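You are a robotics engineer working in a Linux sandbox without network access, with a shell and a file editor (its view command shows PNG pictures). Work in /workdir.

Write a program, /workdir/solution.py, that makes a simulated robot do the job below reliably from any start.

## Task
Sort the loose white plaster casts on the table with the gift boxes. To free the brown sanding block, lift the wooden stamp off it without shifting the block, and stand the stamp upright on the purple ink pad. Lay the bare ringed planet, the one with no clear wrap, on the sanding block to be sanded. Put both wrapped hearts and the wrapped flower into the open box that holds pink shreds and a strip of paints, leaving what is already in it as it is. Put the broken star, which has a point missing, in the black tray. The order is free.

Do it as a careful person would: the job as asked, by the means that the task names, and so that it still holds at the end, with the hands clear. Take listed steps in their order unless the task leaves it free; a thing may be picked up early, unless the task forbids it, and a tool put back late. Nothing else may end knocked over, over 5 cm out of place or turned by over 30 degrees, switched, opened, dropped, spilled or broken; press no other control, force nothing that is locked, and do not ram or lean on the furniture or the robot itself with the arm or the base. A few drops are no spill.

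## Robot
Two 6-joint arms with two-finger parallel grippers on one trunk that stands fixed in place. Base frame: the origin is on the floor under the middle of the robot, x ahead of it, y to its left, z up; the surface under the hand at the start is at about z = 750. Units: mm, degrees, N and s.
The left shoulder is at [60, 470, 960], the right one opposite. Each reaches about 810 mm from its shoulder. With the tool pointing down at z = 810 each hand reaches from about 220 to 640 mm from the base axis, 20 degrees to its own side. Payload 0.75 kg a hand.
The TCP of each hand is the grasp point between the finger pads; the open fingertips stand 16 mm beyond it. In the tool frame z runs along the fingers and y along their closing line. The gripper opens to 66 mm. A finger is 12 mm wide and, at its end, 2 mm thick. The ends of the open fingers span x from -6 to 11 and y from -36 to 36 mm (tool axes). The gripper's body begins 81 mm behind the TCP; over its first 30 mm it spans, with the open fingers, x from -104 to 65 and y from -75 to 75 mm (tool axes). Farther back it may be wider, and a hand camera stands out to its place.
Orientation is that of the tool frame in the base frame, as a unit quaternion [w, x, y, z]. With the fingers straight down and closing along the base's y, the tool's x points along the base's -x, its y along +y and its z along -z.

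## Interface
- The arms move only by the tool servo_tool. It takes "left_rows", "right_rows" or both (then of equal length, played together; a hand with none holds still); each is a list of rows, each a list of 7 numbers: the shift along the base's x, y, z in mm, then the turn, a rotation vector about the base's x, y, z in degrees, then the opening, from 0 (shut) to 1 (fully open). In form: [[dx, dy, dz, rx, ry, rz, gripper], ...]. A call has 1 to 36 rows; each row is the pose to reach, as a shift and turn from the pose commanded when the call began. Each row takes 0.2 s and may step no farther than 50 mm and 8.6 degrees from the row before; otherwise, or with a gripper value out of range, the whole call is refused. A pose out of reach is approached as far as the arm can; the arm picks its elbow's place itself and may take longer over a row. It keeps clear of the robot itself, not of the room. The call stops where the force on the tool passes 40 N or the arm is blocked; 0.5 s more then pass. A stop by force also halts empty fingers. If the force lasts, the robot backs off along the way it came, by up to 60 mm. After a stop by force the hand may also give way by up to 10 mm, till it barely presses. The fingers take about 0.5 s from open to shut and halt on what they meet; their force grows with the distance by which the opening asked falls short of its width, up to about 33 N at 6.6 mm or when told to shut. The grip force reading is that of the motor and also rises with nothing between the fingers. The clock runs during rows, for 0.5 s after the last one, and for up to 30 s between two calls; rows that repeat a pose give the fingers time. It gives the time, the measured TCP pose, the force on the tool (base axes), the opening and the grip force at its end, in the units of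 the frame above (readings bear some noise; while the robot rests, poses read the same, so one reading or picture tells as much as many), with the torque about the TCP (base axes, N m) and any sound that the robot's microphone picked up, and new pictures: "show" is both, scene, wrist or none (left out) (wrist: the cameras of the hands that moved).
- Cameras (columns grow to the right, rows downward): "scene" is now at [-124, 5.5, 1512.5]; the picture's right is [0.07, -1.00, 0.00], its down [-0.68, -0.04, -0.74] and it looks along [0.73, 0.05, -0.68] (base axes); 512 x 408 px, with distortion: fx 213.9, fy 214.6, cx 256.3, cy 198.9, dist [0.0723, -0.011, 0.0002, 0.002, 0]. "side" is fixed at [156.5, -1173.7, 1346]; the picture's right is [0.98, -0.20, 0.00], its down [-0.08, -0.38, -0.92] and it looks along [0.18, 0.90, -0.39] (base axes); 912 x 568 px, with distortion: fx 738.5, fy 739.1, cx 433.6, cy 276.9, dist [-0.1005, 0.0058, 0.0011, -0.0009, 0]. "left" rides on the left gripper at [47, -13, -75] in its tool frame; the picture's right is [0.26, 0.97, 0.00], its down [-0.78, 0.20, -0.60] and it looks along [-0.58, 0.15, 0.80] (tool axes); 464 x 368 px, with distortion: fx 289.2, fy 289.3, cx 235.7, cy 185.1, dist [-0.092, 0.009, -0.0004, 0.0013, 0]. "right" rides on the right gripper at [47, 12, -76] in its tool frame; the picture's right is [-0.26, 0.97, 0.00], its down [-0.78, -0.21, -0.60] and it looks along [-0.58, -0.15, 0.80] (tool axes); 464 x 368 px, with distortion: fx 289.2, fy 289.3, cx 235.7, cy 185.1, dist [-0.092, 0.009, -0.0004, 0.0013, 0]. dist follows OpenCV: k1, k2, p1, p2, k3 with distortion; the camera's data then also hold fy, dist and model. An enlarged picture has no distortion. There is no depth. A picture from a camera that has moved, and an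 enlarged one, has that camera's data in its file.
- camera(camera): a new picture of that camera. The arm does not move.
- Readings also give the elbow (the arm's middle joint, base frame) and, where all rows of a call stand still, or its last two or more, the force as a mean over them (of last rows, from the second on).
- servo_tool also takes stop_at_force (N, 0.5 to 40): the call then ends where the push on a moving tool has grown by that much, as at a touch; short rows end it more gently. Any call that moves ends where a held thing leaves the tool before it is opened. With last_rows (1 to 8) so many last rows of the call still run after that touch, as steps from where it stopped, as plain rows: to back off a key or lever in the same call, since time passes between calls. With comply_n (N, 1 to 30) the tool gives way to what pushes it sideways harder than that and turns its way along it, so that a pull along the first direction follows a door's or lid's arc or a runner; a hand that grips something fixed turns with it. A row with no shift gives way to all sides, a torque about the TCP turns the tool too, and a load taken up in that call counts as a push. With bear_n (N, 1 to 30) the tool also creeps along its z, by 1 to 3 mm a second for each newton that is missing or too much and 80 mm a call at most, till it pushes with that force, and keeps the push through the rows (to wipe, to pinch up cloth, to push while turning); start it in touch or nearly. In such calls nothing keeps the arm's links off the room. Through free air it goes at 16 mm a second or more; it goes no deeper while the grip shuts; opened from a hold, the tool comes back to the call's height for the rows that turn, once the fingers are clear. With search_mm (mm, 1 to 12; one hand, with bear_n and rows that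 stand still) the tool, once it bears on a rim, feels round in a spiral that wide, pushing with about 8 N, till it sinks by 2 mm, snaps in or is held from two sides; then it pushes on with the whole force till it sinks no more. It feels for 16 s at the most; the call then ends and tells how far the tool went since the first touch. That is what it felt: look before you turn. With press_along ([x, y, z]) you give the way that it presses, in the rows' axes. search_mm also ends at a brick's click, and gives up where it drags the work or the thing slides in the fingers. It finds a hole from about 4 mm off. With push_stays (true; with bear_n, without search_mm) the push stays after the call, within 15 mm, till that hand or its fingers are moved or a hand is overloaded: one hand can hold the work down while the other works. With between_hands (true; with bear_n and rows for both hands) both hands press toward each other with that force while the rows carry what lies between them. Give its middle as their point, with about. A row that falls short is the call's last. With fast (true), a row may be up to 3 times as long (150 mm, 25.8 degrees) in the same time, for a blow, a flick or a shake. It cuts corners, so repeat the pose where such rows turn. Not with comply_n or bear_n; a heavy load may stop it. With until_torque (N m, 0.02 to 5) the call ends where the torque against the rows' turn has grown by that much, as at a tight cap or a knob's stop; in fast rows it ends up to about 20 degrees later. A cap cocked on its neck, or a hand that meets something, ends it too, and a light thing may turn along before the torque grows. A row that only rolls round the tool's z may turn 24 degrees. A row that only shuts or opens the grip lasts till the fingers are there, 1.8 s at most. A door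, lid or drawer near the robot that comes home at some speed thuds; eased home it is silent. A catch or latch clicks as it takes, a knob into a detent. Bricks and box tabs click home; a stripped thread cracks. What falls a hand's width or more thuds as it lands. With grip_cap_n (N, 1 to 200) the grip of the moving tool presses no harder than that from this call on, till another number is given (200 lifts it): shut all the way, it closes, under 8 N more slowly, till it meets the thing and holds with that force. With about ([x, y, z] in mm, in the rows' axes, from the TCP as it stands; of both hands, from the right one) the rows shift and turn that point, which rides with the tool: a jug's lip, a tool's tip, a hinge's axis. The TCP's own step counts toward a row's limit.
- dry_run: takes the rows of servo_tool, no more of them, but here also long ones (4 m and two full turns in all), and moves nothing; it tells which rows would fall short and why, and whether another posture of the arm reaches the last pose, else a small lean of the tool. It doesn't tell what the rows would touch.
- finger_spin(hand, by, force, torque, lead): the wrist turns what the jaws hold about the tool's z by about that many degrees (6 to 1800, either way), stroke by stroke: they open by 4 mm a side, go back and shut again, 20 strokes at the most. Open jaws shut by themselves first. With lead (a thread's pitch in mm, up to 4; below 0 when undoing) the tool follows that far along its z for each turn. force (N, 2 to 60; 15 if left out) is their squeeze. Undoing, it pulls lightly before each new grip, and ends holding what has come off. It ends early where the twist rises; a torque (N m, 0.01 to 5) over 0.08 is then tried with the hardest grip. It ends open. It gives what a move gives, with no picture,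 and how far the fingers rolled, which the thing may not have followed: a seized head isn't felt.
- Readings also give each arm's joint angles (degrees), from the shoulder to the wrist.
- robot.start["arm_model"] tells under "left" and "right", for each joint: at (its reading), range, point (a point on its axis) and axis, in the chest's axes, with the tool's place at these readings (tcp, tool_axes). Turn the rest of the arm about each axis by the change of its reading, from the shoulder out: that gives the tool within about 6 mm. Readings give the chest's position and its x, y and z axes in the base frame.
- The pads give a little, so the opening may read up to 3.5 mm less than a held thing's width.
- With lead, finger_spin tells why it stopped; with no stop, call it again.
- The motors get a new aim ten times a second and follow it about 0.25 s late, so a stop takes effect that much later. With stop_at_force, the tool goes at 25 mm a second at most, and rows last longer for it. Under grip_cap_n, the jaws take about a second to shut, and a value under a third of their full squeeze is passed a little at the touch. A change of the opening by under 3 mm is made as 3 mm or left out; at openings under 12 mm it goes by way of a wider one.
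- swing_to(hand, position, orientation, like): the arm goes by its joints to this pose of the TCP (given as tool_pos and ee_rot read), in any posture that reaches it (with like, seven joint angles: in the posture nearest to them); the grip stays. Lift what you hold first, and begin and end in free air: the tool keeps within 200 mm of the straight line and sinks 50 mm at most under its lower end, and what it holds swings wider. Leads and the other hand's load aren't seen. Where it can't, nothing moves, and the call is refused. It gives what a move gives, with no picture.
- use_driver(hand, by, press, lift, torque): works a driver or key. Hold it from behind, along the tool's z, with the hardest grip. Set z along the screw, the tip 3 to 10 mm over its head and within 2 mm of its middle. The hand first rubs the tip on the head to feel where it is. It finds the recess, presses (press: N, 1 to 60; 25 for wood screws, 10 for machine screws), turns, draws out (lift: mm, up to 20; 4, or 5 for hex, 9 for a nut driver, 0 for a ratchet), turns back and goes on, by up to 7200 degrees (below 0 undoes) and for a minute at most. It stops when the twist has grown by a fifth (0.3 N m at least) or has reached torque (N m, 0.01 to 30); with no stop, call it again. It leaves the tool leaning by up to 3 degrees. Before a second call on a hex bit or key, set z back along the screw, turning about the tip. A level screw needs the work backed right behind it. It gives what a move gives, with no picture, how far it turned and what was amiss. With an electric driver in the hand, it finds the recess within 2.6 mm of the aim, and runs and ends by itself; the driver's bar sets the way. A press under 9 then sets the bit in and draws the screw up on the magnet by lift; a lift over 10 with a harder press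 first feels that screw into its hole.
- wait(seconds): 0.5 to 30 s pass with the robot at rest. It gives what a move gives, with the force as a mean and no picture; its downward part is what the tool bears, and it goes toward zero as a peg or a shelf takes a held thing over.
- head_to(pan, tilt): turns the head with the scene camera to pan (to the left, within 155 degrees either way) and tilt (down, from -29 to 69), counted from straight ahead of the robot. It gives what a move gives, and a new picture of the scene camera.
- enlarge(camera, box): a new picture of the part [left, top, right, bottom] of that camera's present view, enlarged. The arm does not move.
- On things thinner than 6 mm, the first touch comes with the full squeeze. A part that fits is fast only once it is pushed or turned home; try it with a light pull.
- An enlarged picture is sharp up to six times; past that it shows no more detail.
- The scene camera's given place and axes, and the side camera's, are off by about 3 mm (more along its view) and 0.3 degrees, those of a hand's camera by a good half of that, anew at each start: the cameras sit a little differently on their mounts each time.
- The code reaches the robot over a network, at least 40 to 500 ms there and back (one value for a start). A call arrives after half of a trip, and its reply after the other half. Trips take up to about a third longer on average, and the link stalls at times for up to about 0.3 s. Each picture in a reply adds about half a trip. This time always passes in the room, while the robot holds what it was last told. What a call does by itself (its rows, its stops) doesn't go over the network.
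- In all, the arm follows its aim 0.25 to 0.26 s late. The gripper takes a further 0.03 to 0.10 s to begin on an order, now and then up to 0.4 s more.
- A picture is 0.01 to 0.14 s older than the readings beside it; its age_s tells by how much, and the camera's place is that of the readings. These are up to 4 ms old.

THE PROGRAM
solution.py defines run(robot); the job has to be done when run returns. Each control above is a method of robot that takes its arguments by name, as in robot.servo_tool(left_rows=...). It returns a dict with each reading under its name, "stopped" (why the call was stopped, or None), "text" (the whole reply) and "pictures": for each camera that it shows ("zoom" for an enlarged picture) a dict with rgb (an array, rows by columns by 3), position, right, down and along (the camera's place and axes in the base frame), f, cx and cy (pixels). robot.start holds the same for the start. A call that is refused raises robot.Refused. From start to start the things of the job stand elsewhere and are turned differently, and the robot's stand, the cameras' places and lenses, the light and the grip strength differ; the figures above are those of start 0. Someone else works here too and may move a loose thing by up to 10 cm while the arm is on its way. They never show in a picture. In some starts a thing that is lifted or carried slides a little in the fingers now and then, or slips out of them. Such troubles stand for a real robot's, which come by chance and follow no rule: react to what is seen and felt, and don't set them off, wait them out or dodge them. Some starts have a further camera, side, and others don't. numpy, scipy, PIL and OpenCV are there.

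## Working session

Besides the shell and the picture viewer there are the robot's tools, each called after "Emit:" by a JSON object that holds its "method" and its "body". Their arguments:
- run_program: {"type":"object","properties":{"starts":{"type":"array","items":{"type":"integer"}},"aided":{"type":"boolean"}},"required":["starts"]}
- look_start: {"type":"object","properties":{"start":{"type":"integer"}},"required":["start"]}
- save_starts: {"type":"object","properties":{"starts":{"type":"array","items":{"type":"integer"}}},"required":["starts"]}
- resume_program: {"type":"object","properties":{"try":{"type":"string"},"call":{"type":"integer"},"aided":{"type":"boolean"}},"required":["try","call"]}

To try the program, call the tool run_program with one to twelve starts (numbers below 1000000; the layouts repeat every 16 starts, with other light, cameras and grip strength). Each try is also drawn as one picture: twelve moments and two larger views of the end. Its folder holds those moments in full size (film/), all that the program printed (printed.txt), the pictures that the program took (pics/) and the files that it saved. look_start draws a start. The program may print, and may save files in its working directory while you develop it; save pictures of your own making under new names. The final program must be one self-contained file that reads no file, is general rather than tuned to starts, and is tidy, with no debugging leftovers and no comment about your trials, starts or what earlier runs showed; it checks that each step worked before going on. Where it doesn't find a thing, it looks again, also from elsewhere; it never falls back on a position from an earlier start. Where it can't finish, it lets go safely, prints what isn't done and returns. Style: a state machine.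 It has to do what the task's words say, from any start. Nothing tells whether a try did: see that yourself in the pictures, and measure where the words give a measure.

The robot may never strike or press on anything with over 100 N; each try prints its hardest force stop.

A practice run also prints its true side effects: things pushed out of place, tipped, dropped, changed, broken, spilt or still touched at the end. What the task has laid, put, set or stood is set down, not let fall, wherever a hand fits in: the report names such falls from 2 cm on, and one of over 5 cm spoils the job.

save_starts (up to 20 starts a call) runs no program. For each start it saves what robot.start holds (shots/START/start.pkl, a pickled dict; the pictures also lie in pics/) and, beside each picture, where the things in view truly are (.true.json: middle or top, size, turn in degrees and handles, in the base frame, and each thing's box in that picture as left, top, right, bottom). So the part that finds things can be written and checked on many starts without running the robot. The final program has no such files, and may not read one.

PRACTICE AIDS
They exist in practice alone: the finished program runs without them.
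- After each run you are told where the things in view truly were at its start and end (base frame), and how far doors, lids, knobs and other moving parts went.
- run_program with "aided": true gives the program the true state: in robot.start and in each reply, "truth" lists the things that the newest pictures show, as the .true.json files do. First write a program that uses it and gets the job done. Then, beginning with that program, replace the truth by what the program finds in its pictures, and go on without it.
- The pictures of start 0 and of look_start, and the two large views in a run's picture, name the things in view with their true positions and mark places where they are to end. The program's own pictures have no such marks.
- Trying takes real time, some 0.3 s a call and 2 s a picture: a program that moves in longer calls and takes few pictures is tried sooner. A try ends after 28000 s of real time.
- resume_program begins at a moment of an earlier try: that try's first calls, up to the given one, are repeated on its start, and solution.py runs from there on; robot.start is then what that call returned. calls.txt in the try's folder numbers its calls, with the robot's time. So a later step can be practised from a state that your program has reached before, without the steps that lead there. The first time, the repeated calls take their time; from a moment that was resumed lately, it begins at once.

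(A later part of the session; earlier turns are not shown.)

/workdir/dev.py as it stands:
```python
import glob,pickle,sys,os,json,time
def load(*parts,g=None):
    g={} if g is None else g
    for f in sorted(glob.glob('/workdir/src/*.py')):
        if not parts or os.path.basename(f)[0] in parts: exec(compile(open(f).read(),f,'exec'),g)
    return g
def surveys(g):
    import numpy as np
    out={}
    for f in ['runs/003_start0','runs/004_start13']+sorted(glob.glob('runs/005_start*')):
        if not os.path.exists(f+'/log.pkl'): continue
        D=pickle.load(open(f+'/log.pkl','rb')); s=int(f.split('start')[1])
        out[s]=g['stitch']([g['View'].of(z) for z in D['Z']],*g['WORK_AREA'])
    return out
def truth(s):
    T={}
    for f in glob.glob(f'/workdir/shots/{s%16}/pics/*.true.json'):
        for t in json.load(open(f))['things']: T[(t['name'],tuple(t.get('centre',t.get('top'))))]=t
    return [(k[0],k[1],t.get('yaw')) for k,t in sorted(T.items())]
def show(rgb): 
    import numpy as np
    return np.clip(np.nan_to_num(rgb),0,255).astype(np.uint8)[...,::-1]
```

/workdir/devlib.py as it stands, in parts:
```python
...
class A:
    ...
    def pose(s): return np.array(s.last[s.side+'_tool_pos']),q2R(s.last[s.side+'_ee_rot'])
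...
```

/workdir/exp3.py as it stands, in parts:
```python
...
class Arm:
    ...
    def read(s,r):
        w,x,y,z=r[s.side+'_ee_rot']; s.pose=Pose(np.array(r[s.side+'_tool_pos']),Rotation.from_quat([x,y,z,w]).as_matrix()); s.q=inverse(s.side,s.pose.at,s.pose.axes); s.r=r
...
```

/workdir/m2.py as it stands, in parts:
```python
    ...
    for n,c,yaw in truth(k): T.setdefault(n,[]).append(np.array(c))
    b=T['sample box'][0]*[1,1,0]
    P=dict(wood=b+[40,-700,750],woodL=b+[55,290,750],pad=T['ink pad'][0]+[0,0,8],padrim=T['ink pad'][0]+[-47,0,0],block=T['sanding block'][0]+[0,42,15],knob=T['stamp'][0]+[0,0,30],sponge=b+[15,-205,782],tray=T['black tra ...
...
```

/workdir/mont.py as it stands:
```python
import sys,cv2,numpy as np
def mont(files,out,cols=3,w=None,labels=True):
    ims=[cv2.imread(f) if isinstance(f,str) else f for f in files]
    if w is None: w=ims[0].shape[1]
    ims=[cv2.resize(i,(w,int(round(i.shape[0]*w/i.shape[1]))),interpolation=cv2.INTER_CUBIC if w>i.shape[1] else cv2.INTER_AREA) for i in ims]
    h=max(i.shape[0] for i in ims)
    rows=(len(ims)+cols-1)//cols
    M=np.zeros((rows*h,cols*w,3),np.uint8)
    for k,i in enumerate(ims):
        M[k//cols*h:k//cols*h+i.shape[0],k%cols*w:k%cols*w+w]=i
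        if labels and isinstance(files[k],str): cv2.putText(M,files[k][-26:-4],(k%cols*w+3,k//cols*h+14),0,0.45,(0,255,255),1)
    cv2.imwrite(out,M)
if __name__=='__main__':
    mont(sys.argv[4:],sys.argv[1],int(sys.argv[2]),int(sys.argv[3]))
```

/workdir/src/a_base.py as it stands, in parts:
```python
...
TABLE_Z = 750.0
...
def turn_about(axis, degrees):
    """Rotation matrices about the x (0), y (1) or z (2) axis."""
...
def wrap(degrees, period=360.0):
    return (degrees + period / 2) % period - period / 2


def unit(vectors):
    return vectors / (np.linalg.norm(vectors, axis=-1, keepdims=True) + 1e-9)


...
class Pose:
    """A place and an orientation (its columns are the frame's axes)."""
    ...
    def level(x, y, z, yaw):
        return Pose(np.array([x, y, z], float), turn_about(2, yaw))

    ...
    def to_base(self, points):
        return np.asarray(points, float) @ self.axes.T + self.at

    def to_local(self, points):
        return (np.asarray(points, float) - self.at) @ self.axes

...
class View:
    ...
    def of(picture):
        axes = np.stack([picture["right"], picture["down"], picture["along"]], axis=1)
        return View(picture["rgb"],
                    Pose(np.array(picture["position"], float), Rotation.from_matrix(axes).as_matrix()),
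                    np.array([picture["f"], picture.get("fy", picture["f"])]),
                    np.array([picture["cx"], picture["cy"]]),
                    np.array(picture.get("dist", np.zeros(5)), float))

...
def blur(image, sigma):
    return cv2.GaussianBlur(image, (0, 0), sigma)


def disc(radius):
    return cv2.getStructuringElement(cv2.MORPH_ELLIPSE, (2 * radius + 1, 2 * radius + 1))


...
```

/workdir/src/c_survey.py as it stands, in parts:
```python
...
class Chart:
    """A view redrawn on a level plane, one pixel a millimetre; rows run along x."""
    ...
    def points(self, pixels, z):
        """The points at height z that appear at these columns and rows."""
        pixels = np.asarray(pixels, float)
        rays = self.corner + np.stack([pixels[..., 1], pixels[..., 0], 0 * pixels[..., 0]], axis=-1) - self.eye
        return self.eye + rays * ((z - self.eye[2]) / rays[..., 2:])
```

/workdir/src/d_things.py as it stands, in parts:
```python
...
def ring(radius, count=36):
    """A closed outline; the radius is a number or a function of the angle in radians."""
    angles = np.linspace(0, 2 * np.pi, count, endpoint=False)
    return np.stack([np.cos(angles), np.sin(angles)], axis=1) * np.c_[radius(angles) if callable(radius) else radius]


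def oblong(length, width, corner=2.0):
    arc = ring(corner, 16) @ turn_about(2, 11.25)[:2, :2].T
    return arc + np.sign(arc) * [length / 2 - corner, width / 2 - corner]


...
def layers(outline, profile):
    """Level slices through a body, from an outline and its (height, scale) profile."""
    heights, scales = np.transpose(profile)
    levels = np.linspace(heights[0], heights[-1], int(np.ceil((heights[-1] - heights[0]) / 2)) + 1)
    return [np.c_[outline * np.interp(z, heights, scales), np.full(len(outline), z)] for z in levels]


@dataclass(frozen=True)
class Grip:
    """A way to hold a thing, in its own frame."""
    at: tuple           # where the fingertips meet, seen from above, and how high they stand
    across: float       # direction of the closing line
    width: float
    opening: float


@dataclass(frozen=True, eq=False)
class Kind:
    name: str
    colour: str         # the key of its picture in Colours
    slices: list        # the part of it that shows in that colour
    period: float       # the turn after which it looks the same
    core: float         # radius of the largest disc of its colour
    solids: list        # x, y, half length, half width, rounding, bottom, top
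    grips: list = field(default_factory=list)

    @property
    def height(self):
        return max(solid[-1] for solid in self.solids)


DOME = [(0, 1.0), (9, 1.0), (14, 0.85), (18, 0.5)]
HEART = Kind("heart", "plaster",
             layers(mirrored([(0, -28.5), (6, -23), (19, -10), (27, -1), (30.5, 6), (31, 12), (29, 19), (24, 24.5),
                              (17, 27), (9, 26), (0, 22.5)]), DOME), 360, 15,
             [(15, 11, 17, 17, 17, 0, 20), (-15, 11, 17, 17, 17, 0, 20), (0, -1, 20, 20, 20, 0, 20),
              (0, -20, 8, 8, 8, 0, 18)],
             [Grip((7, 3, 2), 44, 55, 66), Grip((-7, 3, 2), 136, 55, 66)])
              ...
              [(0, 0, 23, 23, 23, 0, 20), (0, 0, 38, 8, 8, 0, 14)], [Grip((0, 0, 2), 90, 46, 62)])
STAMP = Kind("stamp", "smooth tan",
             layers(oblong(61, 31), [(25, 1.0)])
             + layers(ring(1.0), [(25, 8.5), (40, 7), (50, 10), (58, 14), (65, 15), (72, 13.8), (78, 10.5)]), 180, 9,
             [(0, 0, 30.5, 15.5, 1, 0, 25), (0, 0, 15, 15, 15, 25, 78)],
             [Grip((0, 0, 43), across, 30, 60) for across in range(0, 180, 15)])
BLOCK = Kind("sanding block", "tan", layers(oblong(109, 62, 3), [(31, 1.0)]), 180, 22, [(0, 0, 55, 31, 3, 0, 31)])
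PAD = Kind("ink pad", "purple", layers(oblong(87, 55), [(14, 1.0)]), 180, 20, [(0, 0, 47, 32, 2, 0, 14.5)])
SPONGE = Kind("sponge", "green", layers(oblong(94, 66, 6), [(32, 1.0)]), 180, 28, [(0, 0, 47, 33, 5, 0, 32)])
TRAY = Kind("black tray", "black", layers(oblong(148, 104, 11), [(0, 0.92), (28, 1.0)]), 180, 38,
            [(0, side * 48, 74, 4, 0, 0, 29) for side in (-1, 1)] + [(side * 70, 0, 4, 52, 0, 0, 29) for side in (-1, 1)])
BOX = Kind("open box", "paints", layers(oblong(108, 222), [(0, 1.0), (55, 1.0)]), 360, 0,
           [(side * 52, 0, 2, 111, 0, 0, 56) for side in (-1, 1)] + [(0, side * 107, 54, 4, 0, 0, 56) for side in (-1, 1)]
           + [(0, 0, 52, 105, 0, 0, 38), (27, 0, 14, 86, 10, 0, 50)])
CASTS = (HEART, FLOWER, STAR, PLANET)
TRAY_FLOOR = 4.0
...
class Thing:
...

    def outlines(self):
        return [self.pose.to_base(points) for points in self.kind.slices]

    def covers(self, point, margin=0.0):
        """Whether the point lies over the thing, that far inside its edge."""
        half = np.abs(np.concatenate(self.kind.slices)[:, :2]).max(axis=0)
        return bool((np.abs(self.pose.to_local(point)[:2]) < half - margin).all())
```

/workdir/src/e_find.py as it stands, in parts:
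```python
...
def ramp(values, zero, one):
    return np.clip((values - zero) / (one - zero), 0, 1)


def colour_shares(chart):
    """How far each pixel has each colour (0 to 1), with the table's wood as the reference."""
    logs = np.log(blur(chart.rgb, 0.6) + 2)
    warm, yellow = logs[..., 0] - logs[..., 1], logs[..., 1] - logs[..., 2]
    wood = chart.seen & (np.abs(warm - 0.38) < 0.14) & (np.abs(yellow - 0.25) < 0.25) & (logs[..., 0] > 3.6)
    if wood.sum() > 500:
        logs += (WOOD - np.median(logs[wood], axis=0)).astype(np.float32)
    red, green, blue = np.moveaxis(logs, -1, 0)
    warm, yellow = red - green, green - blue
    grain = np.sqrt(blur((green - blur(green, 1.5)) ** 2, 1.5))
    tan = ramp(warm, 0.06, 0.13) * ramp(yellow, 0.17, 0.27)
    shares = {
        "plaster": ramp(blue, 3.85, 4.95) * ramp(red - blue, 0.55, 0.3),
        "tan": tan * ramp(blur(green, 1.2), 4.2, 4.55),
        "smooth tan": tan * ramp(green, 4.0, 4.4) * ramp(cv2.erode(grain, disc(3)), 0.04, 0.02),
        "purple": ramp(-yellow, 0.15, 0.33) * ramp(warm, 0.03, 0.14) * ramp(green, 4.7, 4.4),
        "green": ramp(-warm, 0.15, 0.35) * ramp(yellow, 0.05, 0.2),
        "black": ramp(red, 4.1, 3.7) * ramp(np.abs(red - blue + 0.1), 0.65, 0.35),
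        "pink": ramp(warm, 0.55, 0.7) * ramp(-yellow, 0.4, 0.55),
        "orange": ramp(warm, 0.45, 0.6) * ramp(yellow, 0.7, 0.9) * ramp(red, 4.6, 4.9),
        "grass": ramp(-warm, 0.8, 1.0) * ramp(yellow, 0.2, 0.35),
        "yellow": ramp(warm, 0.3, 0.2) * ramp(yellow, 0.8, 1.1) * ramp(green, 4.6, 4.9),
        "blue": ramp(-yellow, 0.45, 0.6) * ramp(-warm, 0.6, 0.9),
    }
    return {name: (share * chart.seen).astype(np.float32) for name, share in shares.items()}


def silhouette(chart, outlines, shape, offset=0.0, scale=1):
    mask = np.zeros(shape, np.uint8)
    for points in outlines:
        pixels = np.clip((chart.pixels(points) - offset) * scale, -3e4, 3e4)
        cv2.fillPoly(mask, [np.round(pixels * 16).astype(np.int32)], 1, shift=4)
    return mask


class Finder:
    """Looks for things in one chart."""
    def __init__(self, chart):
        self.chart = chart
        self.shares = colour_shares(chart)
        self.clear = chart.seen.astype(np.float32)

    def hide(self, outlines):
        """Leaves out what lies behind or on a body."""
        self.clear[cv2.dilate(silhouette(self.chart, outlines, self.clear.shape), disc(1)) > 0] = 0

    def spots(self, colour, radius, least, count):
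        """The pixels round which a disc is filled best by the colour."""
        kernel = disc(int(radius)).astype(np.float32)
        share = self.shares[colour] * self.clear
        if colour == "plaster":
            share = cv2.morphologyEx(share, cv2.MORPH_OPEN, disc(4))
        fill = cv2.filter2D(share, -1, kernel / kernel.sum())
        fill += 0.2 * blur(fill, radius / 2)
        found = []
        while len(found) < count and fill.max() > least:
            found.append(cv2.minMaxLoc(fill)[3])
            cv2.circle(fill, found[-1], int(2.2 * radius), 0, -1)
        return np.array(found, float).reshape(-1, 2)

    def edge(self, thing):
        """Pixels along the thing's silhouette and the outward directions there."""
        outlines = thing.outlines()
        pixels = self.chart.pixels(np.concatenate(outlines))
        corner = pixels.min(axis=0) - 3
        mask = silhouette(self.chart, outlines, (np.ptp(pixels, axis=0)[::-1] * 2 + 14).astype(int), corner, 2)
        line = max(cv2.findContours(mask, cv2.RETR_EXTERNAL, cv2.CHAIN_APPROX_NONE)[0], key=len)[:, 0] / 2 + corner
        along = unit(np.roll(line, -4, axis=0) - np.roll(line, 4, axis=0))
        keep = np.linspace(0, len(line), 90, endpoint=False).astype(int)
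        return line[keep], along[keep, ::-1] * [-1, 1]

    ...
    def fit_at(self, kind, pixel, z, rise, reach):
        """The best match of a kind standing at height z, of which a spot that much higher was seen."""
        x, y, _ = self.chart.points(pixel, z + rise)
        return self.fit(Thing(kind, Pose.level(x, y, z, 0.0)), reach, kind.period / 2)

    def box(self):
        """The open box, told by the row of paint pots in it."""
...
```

View /workdir/v/a.png

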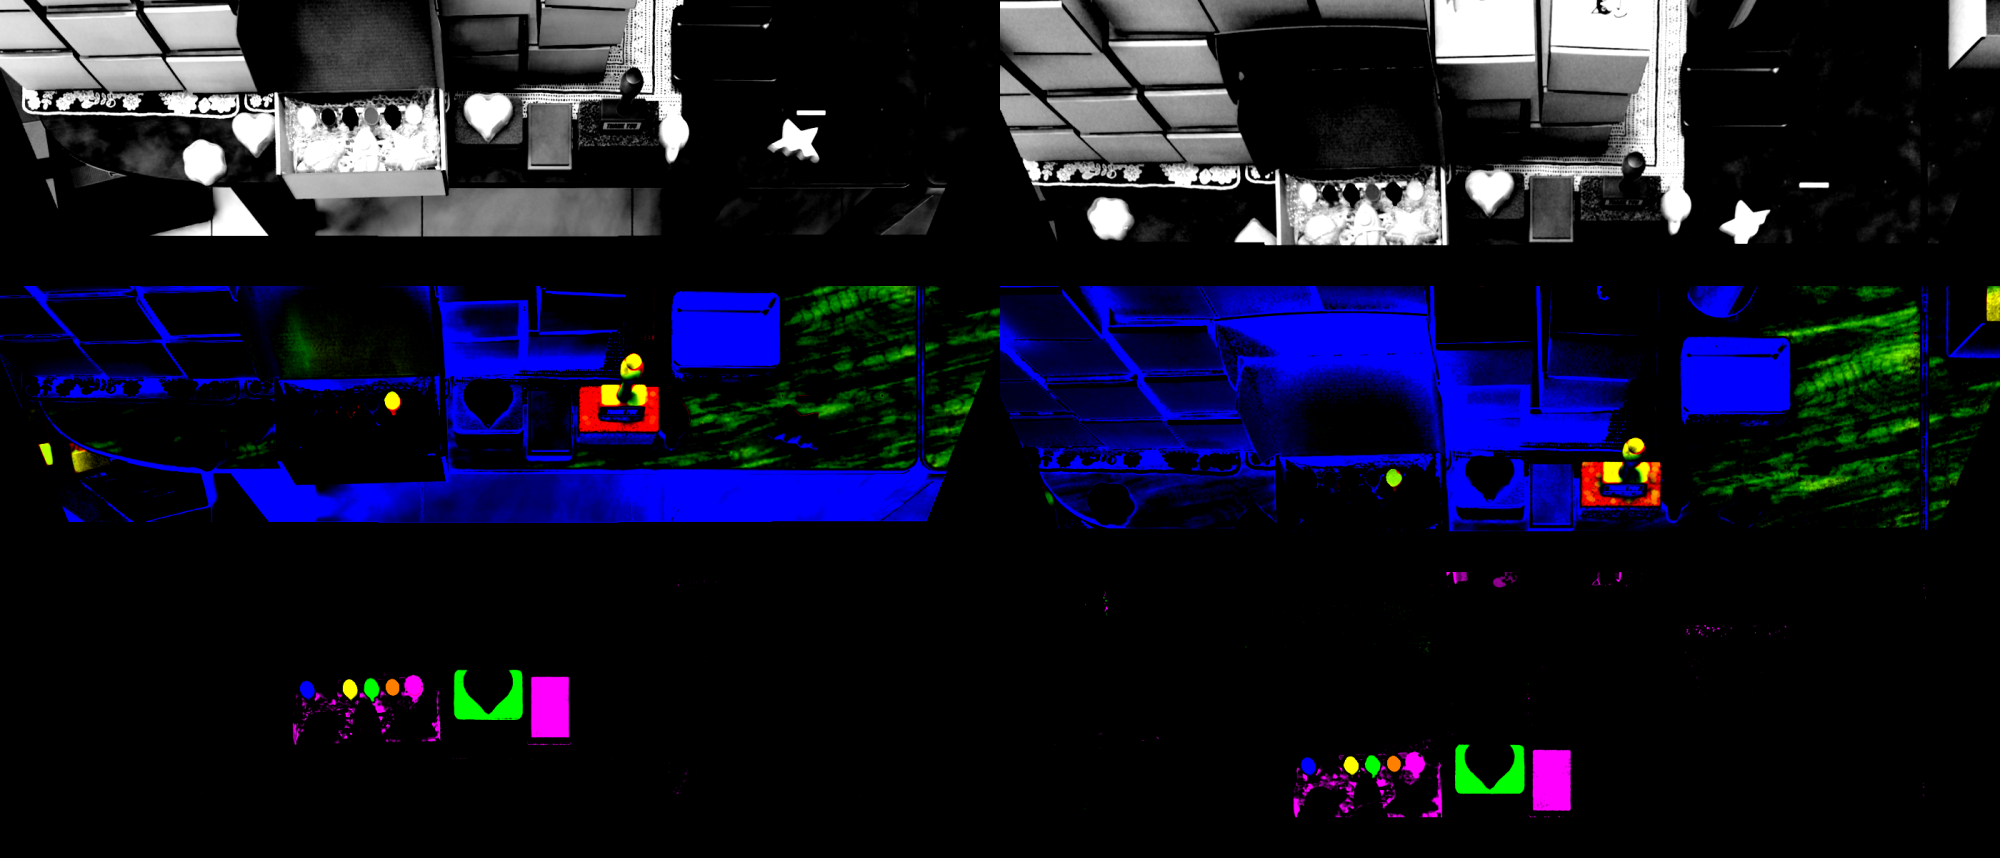

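```bash
cd /workdir; python3 - <<'E'
import re
p='src/d_things.py'; s=open(p).read()
s=s.replace("+ layers(ring(1.0), [(25, 8.5), (40, 7), (50, 10), (58, 14), (65, 15), (72, 13.8), (78, 10.5)]), 180, 9,","+ layers(ring(1.0), [(66, 15), (72, 13.8), (78, 10.5)]), 180, 10,")
s=s.replace("[(31, 1.0)]), 180, 22,","[(31, 1.0)]), 180, 42,").replace("[(32, 1.0)]), 180, 28,","[(32, 1.0)]), 180, 44,").replace("[(14, 1.0)]), 180, 20,","[(14, 1.0)]), 180, 34,")
s=s.replace("[(0, 0.92), (28, 1.0)]), 180, 38,","[(0, 0.9), (23, 1.0)]), 180, 55,").replace("0, 0, 29) for","0, 0, 24) for")
s=s.replace("# radius of the largest disc of its colour","# radius of a disc that its colour about fills")
open(p,'w').write(s)
p='src/e_find.py'; s=open(p).read()
s=s.replace('ramp(red, 4.1, 3.7) * ramp(np.abs(red - blue + 0.1), 0.65, 0.35)','ramp(np.maximum(red, blue), 4.1, 3.75) * ramp(red - blue, 0.6, 0.3)')
s=s.replace('''        line = max(cv2.findContours(mask, cv2.RETR_EXTERNAL, cv2.CHAIN_APPROX_NONE)[0], key=len)[:, 0] / 2 + corner
        along = unit(np.roll(line, -4, axis=0) - np.roll(line, 4, axis=0))
''','''        loops = [loop[:, 0] / 2 + corner for loop in cv2.findContours(mask, cv2.RETR_EXTERNAL, cv2.CHAIN_APPROX_NONE)[0]]
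        line = np.concatenate(loops)
        along = unit(np.concatenate([np.roll(loop, -4, axis=0) - np.roll(loop, 4, axis=0) for loop in loops]))
''')
s=s.replace('''"smooth tan": tan * ramp(green, 4.0, 4.4) * ramp(cv2.erode(grain, disc(3)), 0.04, 0.02),''','''"smooth tan": tan * ramp(green, 4.2, 4.5) * blur(ramp(cv2.erode(grain, disc(2)), 0.04, 0.02), 1.0),''')
open(p,'w').write(s)
E
cat > t1.py <<'E'
from dev import *
load('a','b','c','d','e',g=globals())
from mont import mont
np.set_printoptions(precision=1,suppress=True,linewidth=200)
S=surveys(globals()); ims=[]
def draw(F,t,img,r=70,k=3):
    line,_=F.edge(t); c=line.mean(0); M=np.array([[k,0,k*(r-c[0])],[0,k,k*(r-c[1])]]); im=cv2.warpAffine(show(img).copy(),M,(2*r*k,2*r*k),flags=cv2.INTER_CUBIC)
    for p in line: cv2.circle(im,tuple(np.round(M@[*p,1]).astype(int)),1,(0,0,255),-1)
    im=im[::-1,::-1].copy(); cv2.putText(im,'%s %.2f'%(t.kind.name,t.score),(3,14),0,.5,(0,255,0),1); return im
if __name__=='__main__':
  for s in S:
    F=Finder(Chart.of(S[s],*WORK_AREA,760)); b=F.box(); T={n:(np.array(c),y) for n,c,y in truth(s)}
    off=(b.pose.at-T['sample box'][0]); o=[s,'box',off[:2]]
    for k in (BLOCK,PAD,TRAY,SPONGE):
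        r=sorted([F.fit_at(k,p,750,k.height,20) for p in F.spots(k.colour,k.core,0.3,3)],key=lambda t:-t.score)
        c=T[k.name][0] if k.name in T else T['sample box'][0]+[33,-169,0]
        o+=[k.name[-4:],(r[0].pose.at-c-off)[:2],round(r[0].pose.yaw),[round(x.score,2) for x in r]]
    r=sorted([F.fit_at(STAMP,p,781,h,16) for p in F.spots(STAMP.colour,STAMP.core,0.5,3) for h in (25,72)],key=lambda t:-t.score)
    o+=['stamp',(r[0].pose.at-T['stamp'][0]-off)[:2],round(r[0].pose.yaw),[round(x.score,2) for x in r]]
    print(*o)
    ims+=[draw(F,r[0],F.chart.rgb,60,2),draw(F,r[0],255*np.dstack([F.shares['smooth tan']]*3),60,2)]
  mont(ims,'v/a.png',6)
E
python3 t1.py
```

```text
0 box [-1.9  0. ] lock [-2.2  1.5] 90 [0.91]  pad [-1.1  0.2] 0 [0.87] tray [-3.7  0.8] 64 [0.55, 0.47, 0.26] onge [-1.4  0.1] 90 [0.79] stamp [-4.8  0.3] -90 [0.4, 0.26, 0.18, 0.15, 0.15, 0.14]
13 box [-2.8  3.9] lock [0.2 3.9] -90 [0.8]  pad [0.5 2.1] 0 [0.76] tray [-1.  5.] 90 [0.75, 0.59, 0.41] onge [-1.5  1.7] -90 [0.75] stamp [-3.3  2.3] 89 [0.38, 0.27, 0.15, 0.15, 0.14, 0.13]
16 box [-3.7 -8.1] lock [-1.4  0.8] 90 [0.9, 0.43]  pad [-0.3  0.3] 0 [0.9] tray [-0.  -0.2] 63 [0.49, 0.36, 0.33] onge [-1.6  0.5] 90 [0.78] stamp [ 214.7 -509.4] -89 [0.36, 0.36, 0.28, 0.22, 0.22, 0.18]
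17 box [ 4.2 -0.2] lock [-1.4 -0.4] 90 [0.78, 0.23]  pad [-0.1 -1.2] 0 [0.93] tray [-0.6 -1.4] 90 [0.64, 0.63, 0.43] onge [-0.7 -1. ] -90 [0.76] stamp [-3.3 -0.7] -76 [0.31, 0.31, 0.19, 0.17, 0.14, 0.13]
18 box [-6.4 -3.8] lock [0.3 1.4] -90 [0.89]  pad [0.8 0.3] 0 [0.9] tray [2.1 1.1] 86 [0.54, 0.38, 0.3] onge [-0.4  0.6] -90 [0.79] stamp [3.2 2.6] 88 [0.27, 0.26, 0.21, 0.16, 0.14, 0.13]
19 box [-3.7 -1.3] lock [ 2.1 -0.7] -90 [0.77, 0.37, 0.26]  pad [ 2.4 -1.8] 0 [0.96] tray [ 5. -3.] -15 [0.76, 0.61, 0.23] onge [ 0.4 -0.8] -90 [0.73] stamp [-82.7 842. ] -81 [0.37, 0.37, 0.29, 0.2, 0.2, 0.2]
20 box [-4.1  2.1] lock [-1.4 -0.7] 90 [0.77, 0.23]  pad [-0.7 -1.5] 0 [0.91] tray [-2.1 -1.6] 90 [0.69, 0.61, 0.3] onge [-1.6 -0.9] 90 [0.77] stamp [-1.5 -2.9] -83 [0.32, 0.3, 0.16, 0.16, 0.13, 0.12]
22 box [-4.1  2.6] lock [-0.9  2.3] -90 [0.76]  pad [-0.1  0.9] 0 [0.81, 0.3] tray [-0.9  2.5] 90 [0.64, 0.4, 0.32] onge [-1.1  1. ] -90 [0.8] stamp [-3.3  1.5] -91 [0.39, 0.26, 0.21, 0.19, 0.18, 0.15]
23 box [-12.6  -3.7] lock [0.8 3.2] -90 [0.83, 0.22]  pad [1.8 1.8] 0 [0.75] tray [-1.5  3.8] -91 [0.62, 0.27, 0.24] onge [-0.9  1.6] 90 [0.78] stamp [0.2 1. ] -83 [0.32, 0.3, 0.16, 0.14, 0.13, 0.12]
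```

View /workdir/v/a.png

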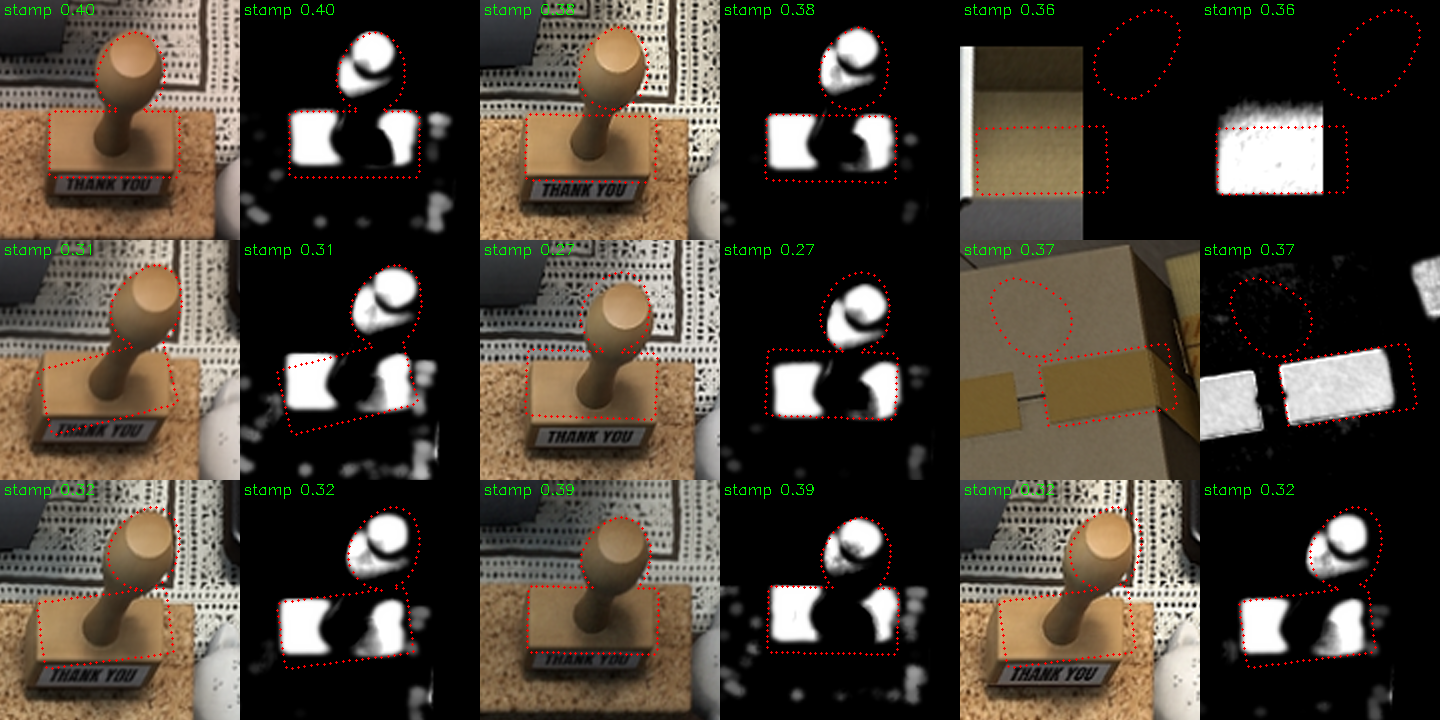

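```bash
cd /workdir; python3 - <<'E'
p='src/d_things.py'; s=open(p).read()
a=s.index('             layers(oblong(61, 31)'); b=s.index('             [(0, 0, 30.5, 15.5')
s=s[:a]+'''             [*layers(ring(9.7), [(78, 1.0)]), *layers(oblong(16, 28) + [21, 0], [(25, 1.0)]),
              *layers(oblong(16, 28) - [21, 0], [(25, 1.0)])], 180, 9,
'''+s[b:]
s=s.replace('''    def outlines(self):
        return [self.pose.to_base(points) for points in self.kind.slices]
''','''    def outlines(self):
        return [self.pose.to_base(points) for points in self.kind.slices]

    def solids(self):
        return [Solid.upright(self.pose, *solid) for solid in self.kind.solids]
''')
s=s.replace('''@dataclass(frozen=True)
class Grip:''','''@dataclass(frozen=True)
class Solid:
    """A box whose upright edges are rounded."""
    pose: Pose
    half: np.ndarray
    rounding: float = 0.0

    @staticmethod
    def upright(frame, x, y, half_x, half_y, rounding, bottom, top):
        return Solid(frame @ Pose.level(x, y, (bottom + top) / 2, 0), np.array([half_x, half_y, (top - bottom) / 2]), rounding)

    def distance(self, points):
        """From the points to the surface; below zero inside."""
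        beyond = np.abs(self.pose.to_local(points)) - self.half + [self.rounding, self.rounding, 0]
        x, y, z = np.moveaxis(beyond, -1, 0)
        flat = np.hypot(np.maximum(x, 0), np.maximum(y, 0)) + np.minimum(np.maximum(x, y), 0) - self.rounding
        return np.hypot(np.maximum(flat, 0), np.maximum(z, 0)) + np.minimum(np.maximum(flat, z), 0)

    def outlines(self):
        outline = oblong(*2 * self.half[:2], max(self.rounding, 0.1))
        return [self.pose.to_base(points) for points in layers(outline, [(-self.half[2], 1.0), (self.half[2], 1.0)])]


@dataclass(frozen=True)
class Grip:''')
s=s.replace('''

@dataclass(frozen=True, eq=False)
class Thing:''','''

def lid_of(box):
    """The open lid with its side flaps and tuck flap, from the pose of the box."""
    lid = box @ Pose(np.array([54.0, 0.0, 55.0]), turn_about(1, 25.0))
    return [Solid.upright(lid, 0, 0, 2, 110, 0, 0, 108), Solid.upright(box, 97, 0, 5, 108, 0, 150, 203),
            Solid.upright(lid, -25, 114, 27, 10, 0, 2, 108), Solid.upright(lid, -25, -110, 27, 6, 0, 2, 108)]


def stacks_behind(box):
    """The stacked gift boxes against which the open box stands."""
    frame = Pose.level(*box.at, 0.0)
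    return [Solid.upright(frame, 330, 190, 228, 300, 0, 0, 228), Solid.upright(frame, 330, -230, 225, 125, 0, 0, 172),
            Solid.upright(frame, 200, 422, 122, 58, 0, 168, 228), Solid.upright(frame, 200, 307, 104, 58, 0, 168, 228)]


@dataclass(frozen=True, eq=False)
class Thing:''')
open(p,'w').write(s)
p='src/e_find.py'; s=open(p).read()
s=s.replace('ramp(np.maximum(red, blue), 4.1, 3.75) * ramp(red - blue, 0.6, 0.3)','ramp(red, 4.1, 3.65) * ramp(blue, 4.2, 3.85)')
s+='''

SURE = 0.5


@dataclass
class Scene:
    """What one survey showed."""
    stacks: list
    things: list

    def all(self, kind):
        return [thing for thing in self.things if thing.kind is kind]

    def one(self, kind):
        return next(iter(self.all(kind)), None)

    def support(self, point):
        """The thing that a cast or the stamp at this point stands on; None for the table."""
        return next((thing for thing in self.things
                     if thing.kind in (BLOCK, PAD, SPONGE, TRAY) and thing.covers(point)), None)

    def floor(self, point):
        support = self.support(point)
        return TABLE_Z + (0.0 if support is None else TRAY_FLOOR if support.kind is TRAY else support.kind.height)

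    def solids(self, without=None):
        solids = self.stacks + [solid for thing in self.things if thing is not without for solid in thing.solids()]
        return solids + [solid for box in self.all(BOX) for solid in lid_of(box.pose)]


def best_of(things, least=SURE):
    return max((thing for thing in things if thing.score >= least), key=lambda thing: thing.score, default=None)


def standing_at(finder, scene, kind, pixel, rise, reach):
    """Matches of a kind on each support on which it could show at that pixel."""
    for z in {scene.floor(finder.chart.points(pixel, TABLE_Z + height + rise)) for height in (0, 15, 31)}:
        thing = finder.fit_at(kind, pixel, z, rise, reach)
        if scene.floor(thing.pose.at) == z:
            yield thing


def read_scene(chart, earlier=None):
    """The things in a chart, or None without the box. A box that hasn't moved keeps its earlier pose."""
    finder = Finder(chart)
    box, known = finder.box(), earlier and earlier.one(BOX)
    if known and (box is None or np.linalg.norm(box.pose.at - known.pose.at) < 6):
        box = known
    if box is None:
        return None
    scene = Scene(earlier.stacks if earlier else stacks_behind(box.pose), [box])
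    finder.hide(box.outlines())
    for solid in scene.stacks + lid_of(box.pose)[:1]:
        finder.hide(solid.outlines(), edges=False)
    for kind in (BLOCK, PAD, SPONGE, TRAY):
        scene.things += filter(None, [best_of((finder.fit_at(kind, pixel, TABLE_Z, kind.height, 20)
                                               for pixel in finder.spots(kind.colour, kind.core, 0.3, 4)), 0.4)])
    scene.things += filter(None, [best_of(stamp for pixel in finder.spots(STAMP.colour, STAMP.core, 0.5, 6)
                                          for stamp in standing_at(finder, scene, STAMP, pixel, STAMP.height, 8))])
    casts = [best_of(cast for kind in CASTS for cast in standing_at(finder, scene, kind, pixel, 10, 12))
             for pixel in finder.spots("plaster", 20, 0.7, 14)]
    for cast in sorted(filter(None, casts), key=lambda cast: -cast.score):
        apart = all(np.linalg.norm(cast.pose.at - other.pose.at) > 35 for other in scene.things if other.kind in CASTS)
        if apart and len(scene.all(cast.kind)) < (2 if cast.kind is HEART else 1):
            scene.things.append(cast)
    return scene
'''
s=s.replace('''        self.clear = chart.seen.astype(np.float32)

    def hide(self, outlines):
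        """Leaves out what lies behind or on a body."""
        self.clear[cv2.dilate(silhouette(self.chart, outlines, self.clear.shape), disc(1)) > 0] = 0
''','''        self.clear = chart.seen.astype(np.float32)
        self.free = self.clear.copy()

    def hide(self, outlines, edges=True):
        """Looks for nothing on a body; with edges, it may also hide the edges of things behind it."""
        mask = cv2.dilate(silhouette(self.chart, outlines, self.clear.shape), disc(1)) > 0
        self.free[mask] = 0
        self.clear[mask & edges] = 0
''').replace("self.shares[colour] * self.clear","self.shares[colour] * self.free")
s=s.replace('''    for solid in scene.stacks + lid_of(box.pose)[:1]:
        finder.hide(solid.outlines(), edges=False)
    for kind in (BLOCK, PAD, SPONGE, TRAY):
        scene.things += filter(None, [best_of((finder.fit_at(kind, pixel, TABLE_Z, kind.height, 20)
                                               for pixel in finder.spots(kind.colour, kind.core, 0.3, 4)), 0.4)])
    scene.things += filter(None, [best_of(stamp for pixel in finder.spots(STAMP.colour, STAMP.core, 0.5, 6)
                                          for stamp in standing_at(finder, scene, STAMP, pixel, STAMP.height, 8))])
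''','''    knobs = finder.spots(STAMP.colour, STAMP.core, 0.5, 8)
    for solid in scene.stacks + lid_of(box.pose)[:1]:
        finder.hide(solid.outlines(), edges=False)
    for kind in (BLOCK, PAD, SPONGE, TRAY):
        scene.things += filter(None, [best_of((finder.fit_at(kind, pixel, TABLE_Z, kind.height, 20)
                                               for pixel in finder.spots(kind.colour, kind.core, 0.3, 4)), 0.4)])
    scene.things += filter(None, [best_of(stamp for pixel in knobs
                                          for stamp in standing_at(finder, scene, STAMP, pixel, STAMP.height, 10))])
''')
open(p,'w').write(s)
E
cat > t2.py <<'E'
from t1 import *
NAME={'heart':'wrapped plaster heart','flower':'wrapped plaster flower','broken star':'broken plaster star','planet':'plaster planet','open box':'sample box'}
import builtins
ALL=[]
g=globals(); import t1
ob=t1.best_of
def spy(things,least=SURE):
    things=list(things); ALL.append(sorted([(round(t.score,2),t.kind.name[-5:]) for t in things],reverse=True)[:2]); return ob(things,least)
t1.best_of=spy
for s in S:
    ALL.clear(); t=time.time(); c=Chart.of(S[s],*WORK_AREA,760); sc=read_scene(c); dt=time.time()-t; F=Finder(c); T=truth(s); o=[]
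    off=None
    for th in sc.things:
        C=[(np.array(p),y) for n,p,y in T if n==NAME.get(th.kind.name,th.kind.name)]
        if not C: continue
        p,y=min(C,key=lambda c:np.linalg.norm(c[0]-th.pose.at)); d=(th.pose.at-p)[:2]
        if th.kind is BOX: off=d; continue
        if th.kind in CASTS or th.kind in(STAMP,TRAY): o.append('%s %s %d %.2f'%(th.kind.name[-5:],d-off,wrap(th.pose.yaw-y,th.kind.period),th.score)); ims.append(draw(F,th,c.rgb,50 if th.kind is not TRAY else 100,2 if th.kind is not TRAY else 1))
    print(s,'%.1fs'%dt,*o); print('    ',[' '.join('%s%.2f'%(n[:2],x) for x,n in a) for a in ALL[4:]])
mont(ims,'v/a.png',10)
E
python3 t2.py
```

```text
0 2.4s  tray [-248.3  845.8] 12 0.41 stamp [-2.5  1. ] -1 0.60 heart [ 2.9 -1.5] -1 0.73  star [-5.6  5. ] 0 0.72 lower [6.4 2. ] -10 0.67 heart [4.6 0.7] 6 0.64 lanet [ 0.9 -0.5] -5 0.52
     ['st0.60 st0.44', 'lo0.67 he0.55', 'he0.64 lo0.40', 'he0.45  s0.43', 'he0.73 lo0.47', 'la0.52 he0.41', 'he0.35 la0.33', 'la0.35  s0.35', ' s0.72 la0.36', 'he0.36  s0.33', ' s0.28 he0.27', 'he0.30 la0.27', 'he0.33  s0.32', ' s0.35 la0.34', 'he0.40  s0.32']
13 1.9s  tray [-1.2  5. ] -1 0.68 stamp [-0.4  2.5] 0 0.60 lower [2.3 0.1] 2 0.75 heart [4.8 0.6] -1 0.74 heart [6.2 1.9] 6 0.67  star [-3.2  8.1] -1 0.64 lanet [3.3 2.1] -3 0.55
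     ['st0.60 st0.58', 'lo0.75 he0.54', 'he0.67 lo0.39', 'he0.55 lo0.44', 'he0.74 lo0.47', 'la0.55 he0.42', ' s0.64 la0.35', 'he0.34  s0.29', 'he0.44 la0.42', 'he0.30  s0.30', ' s0.40 he0.36']
16 2.5s  tray [-0.2 -0.2] -2 0.51 stamp [-1.6  0.8] -2 0.60  star [-4.3  2.6] 0 0.77 heart [ 2.7 -1.9] -1 0.72 lower [5.2 0.6] -8 0.68 heart [6.4 2.1] 2 0.64 lanet [ 2.2 -1.4] -4 0.54
     ['st0.60 st0.17', 'lo0.68 he0.54', 'he0.64 lo0.41', 'he0.72 lo0.46', 'la0.43  s0.36', 'la0.54 he0.39', ' s0.77 la0.37', ' s0.33 he0.29', ' s0.38 he0.33', 'he0.40  s0.39', ' s0.32 he0.27', 'la0.42 he0.41', 'la0.35  s0.35', 'he0.33  s0.28', 'lo0.48 la0.45']
17 2.4s  tray [-0.3 -1.4] -1 0.68 stamp [-1.4 -1.2] -2 0.63  star [ 3.8 -4.3] 1 0.78 lower [5.3 2.2] 3 0.69 heart [2.8 1.2] 0 0.67 heart [ 7.4 -0.2] 4 0.64 lanet [ 2.8 -2.8] -3 0.57
     ['st0.63 st0.62', ' s0.29 la0.27', 'lo0.69 he0.57', 'he0.64 lo0.42', 'he0.67 lo0.43', ' s0.78 la0.40', 'la0.57 he0.40', 'he0.30  s0.30', 'la0.32 he0.32', 'la0.41 lo0.38', 'he0.35 lo0.34', 'la0.30 lo0.27', 'he0.32  s0.29', ' s0.38 he0.37', 'he0.41  s0.33']
18 2.4s  tray [1.4 1.1] -2 0.59 stamp [ 0.3 -0.7] 1 0.56  star [ 1.4 -4.2] 0 0.83 lower [1.9 1.8] 1 0.75 heart [ 0.4 -1.2] 3 0.65 heart [5.7 0.5] 8 0.62 lanet [ 4.4 -1.7] -3 0.57
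     ['st0.56 st0.32', 'lo0.75 he0.50', 'he0.62 lo0.39', 'he0.65 lo0.45', 'la0.45 he0.40', ' s0.83 la0.46', 'la0.57 he0.44', 'he0.38 lo0.32', 'he0.41 lo0.37', 'he0.34  s0.30', 'he0.38  s0.34', 'la0.49 he0.40', 'la0.32 he0.31', 'la0.32 he0.28', 'lo0.53 he0.49']
19 2.1s  tray [ 5.5 -3.6] 0 0.64 stamp [ 2.6 -2. ] -1 0.61  star [4.2 0.3] 2 0.78 heart [ 4.7 -3.7] 1 0.72 lower [2.7 0.3] 0 0.69 heart [9.  0.2] 1 0.64 lanet [ 6.7 -5.2] -2 0.57
     ['st0.61 st0.28', 'he0.36 la0.32', 'lo0.69 he0.52', 'he0.64 lo0.42', 'he0.72 lo0.45', 'la0.57 he0.40', ' s0.78 la0.35', 'he0.33  s0.29', 'he0.30  s0.28', 'he0.39 lo0.32', 'he0.35 la0.28', 'he0.46 la0.38']
20 2.4s  tray [-2.3 -1.6] -2 0.67 stamp [-1.3 -1.3] -1 0.61  star [-3.4 -4.6] 0 0.79 heart [ 3.6 -1.1] -2 0.70 lower [5.6 1.9] -2 0.65 heart [ 7.1 -1.1] -1 0.62 lanet [ 1.6 -3.6] -3 0.58
     ['st0.61 st0.60', 'he0.36 la0.33', 'lo0.65 he0.59', 'he0.62 lo0.41', 'he0.70 lo0.43', ' s0.79 la0.50', 'la0.58 he0.40', 'he0.30  s0.30', 'he0.33  s0.31', 'la0.33 he0.33', 'la0.30 he0.26', 'lo0.37 he0.37', 'la0.40 lo0.37', 'he0.44 lo0.31']
22 2.3s  tray [-7.7  2.4] 0 0.59 stamp [-0.9  1.2] -2 0.52  star [-2.9 -0.1] 0 0.85 lower [3.1 0.9] 0 0.78 heart [6.7 0.8] 8 0.63
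     ['st0.52 st0.27', 'lo0.78 he0.60', 'la0.46 he0.39', 'he0.63 lo0.43', 'la0.45  s0.39', ' s0.85 la0.48', 'la0.50 he0.43', 'lo0.29 la0.28', 'he0.41 lo0.36', 'he0.35  s0.32', 'he0.34 lo0.27', 'he0.36 lo0.30', 'he0.29 la0.28', 'he0.27 la0.22', 'he0.33  s0.33']
23 1.8s  tray [-1.2  4.2] -1 0.69 stamp [-0.2  2.7] -2 0.57 heart [ 4.6 -1.8] -2 0.73 lower [ 3.6 -2.8] -2 0.71 heart [6.9 1. ] 5 0.65  star [-1.9  5.7] -1 0.61 lanet [3.6 1.2] -3 0.59
     ['st0.57 st0.57', 'he0.38 la0.35', 'lo0.71 he0.52', 'he0.65 lo0.41', 'he0.73 lo0.47', 'la0.59 he0.40', ' s0.61 la0.40', 'he0.35 la0.28', 'he0.30 la0.29']
```

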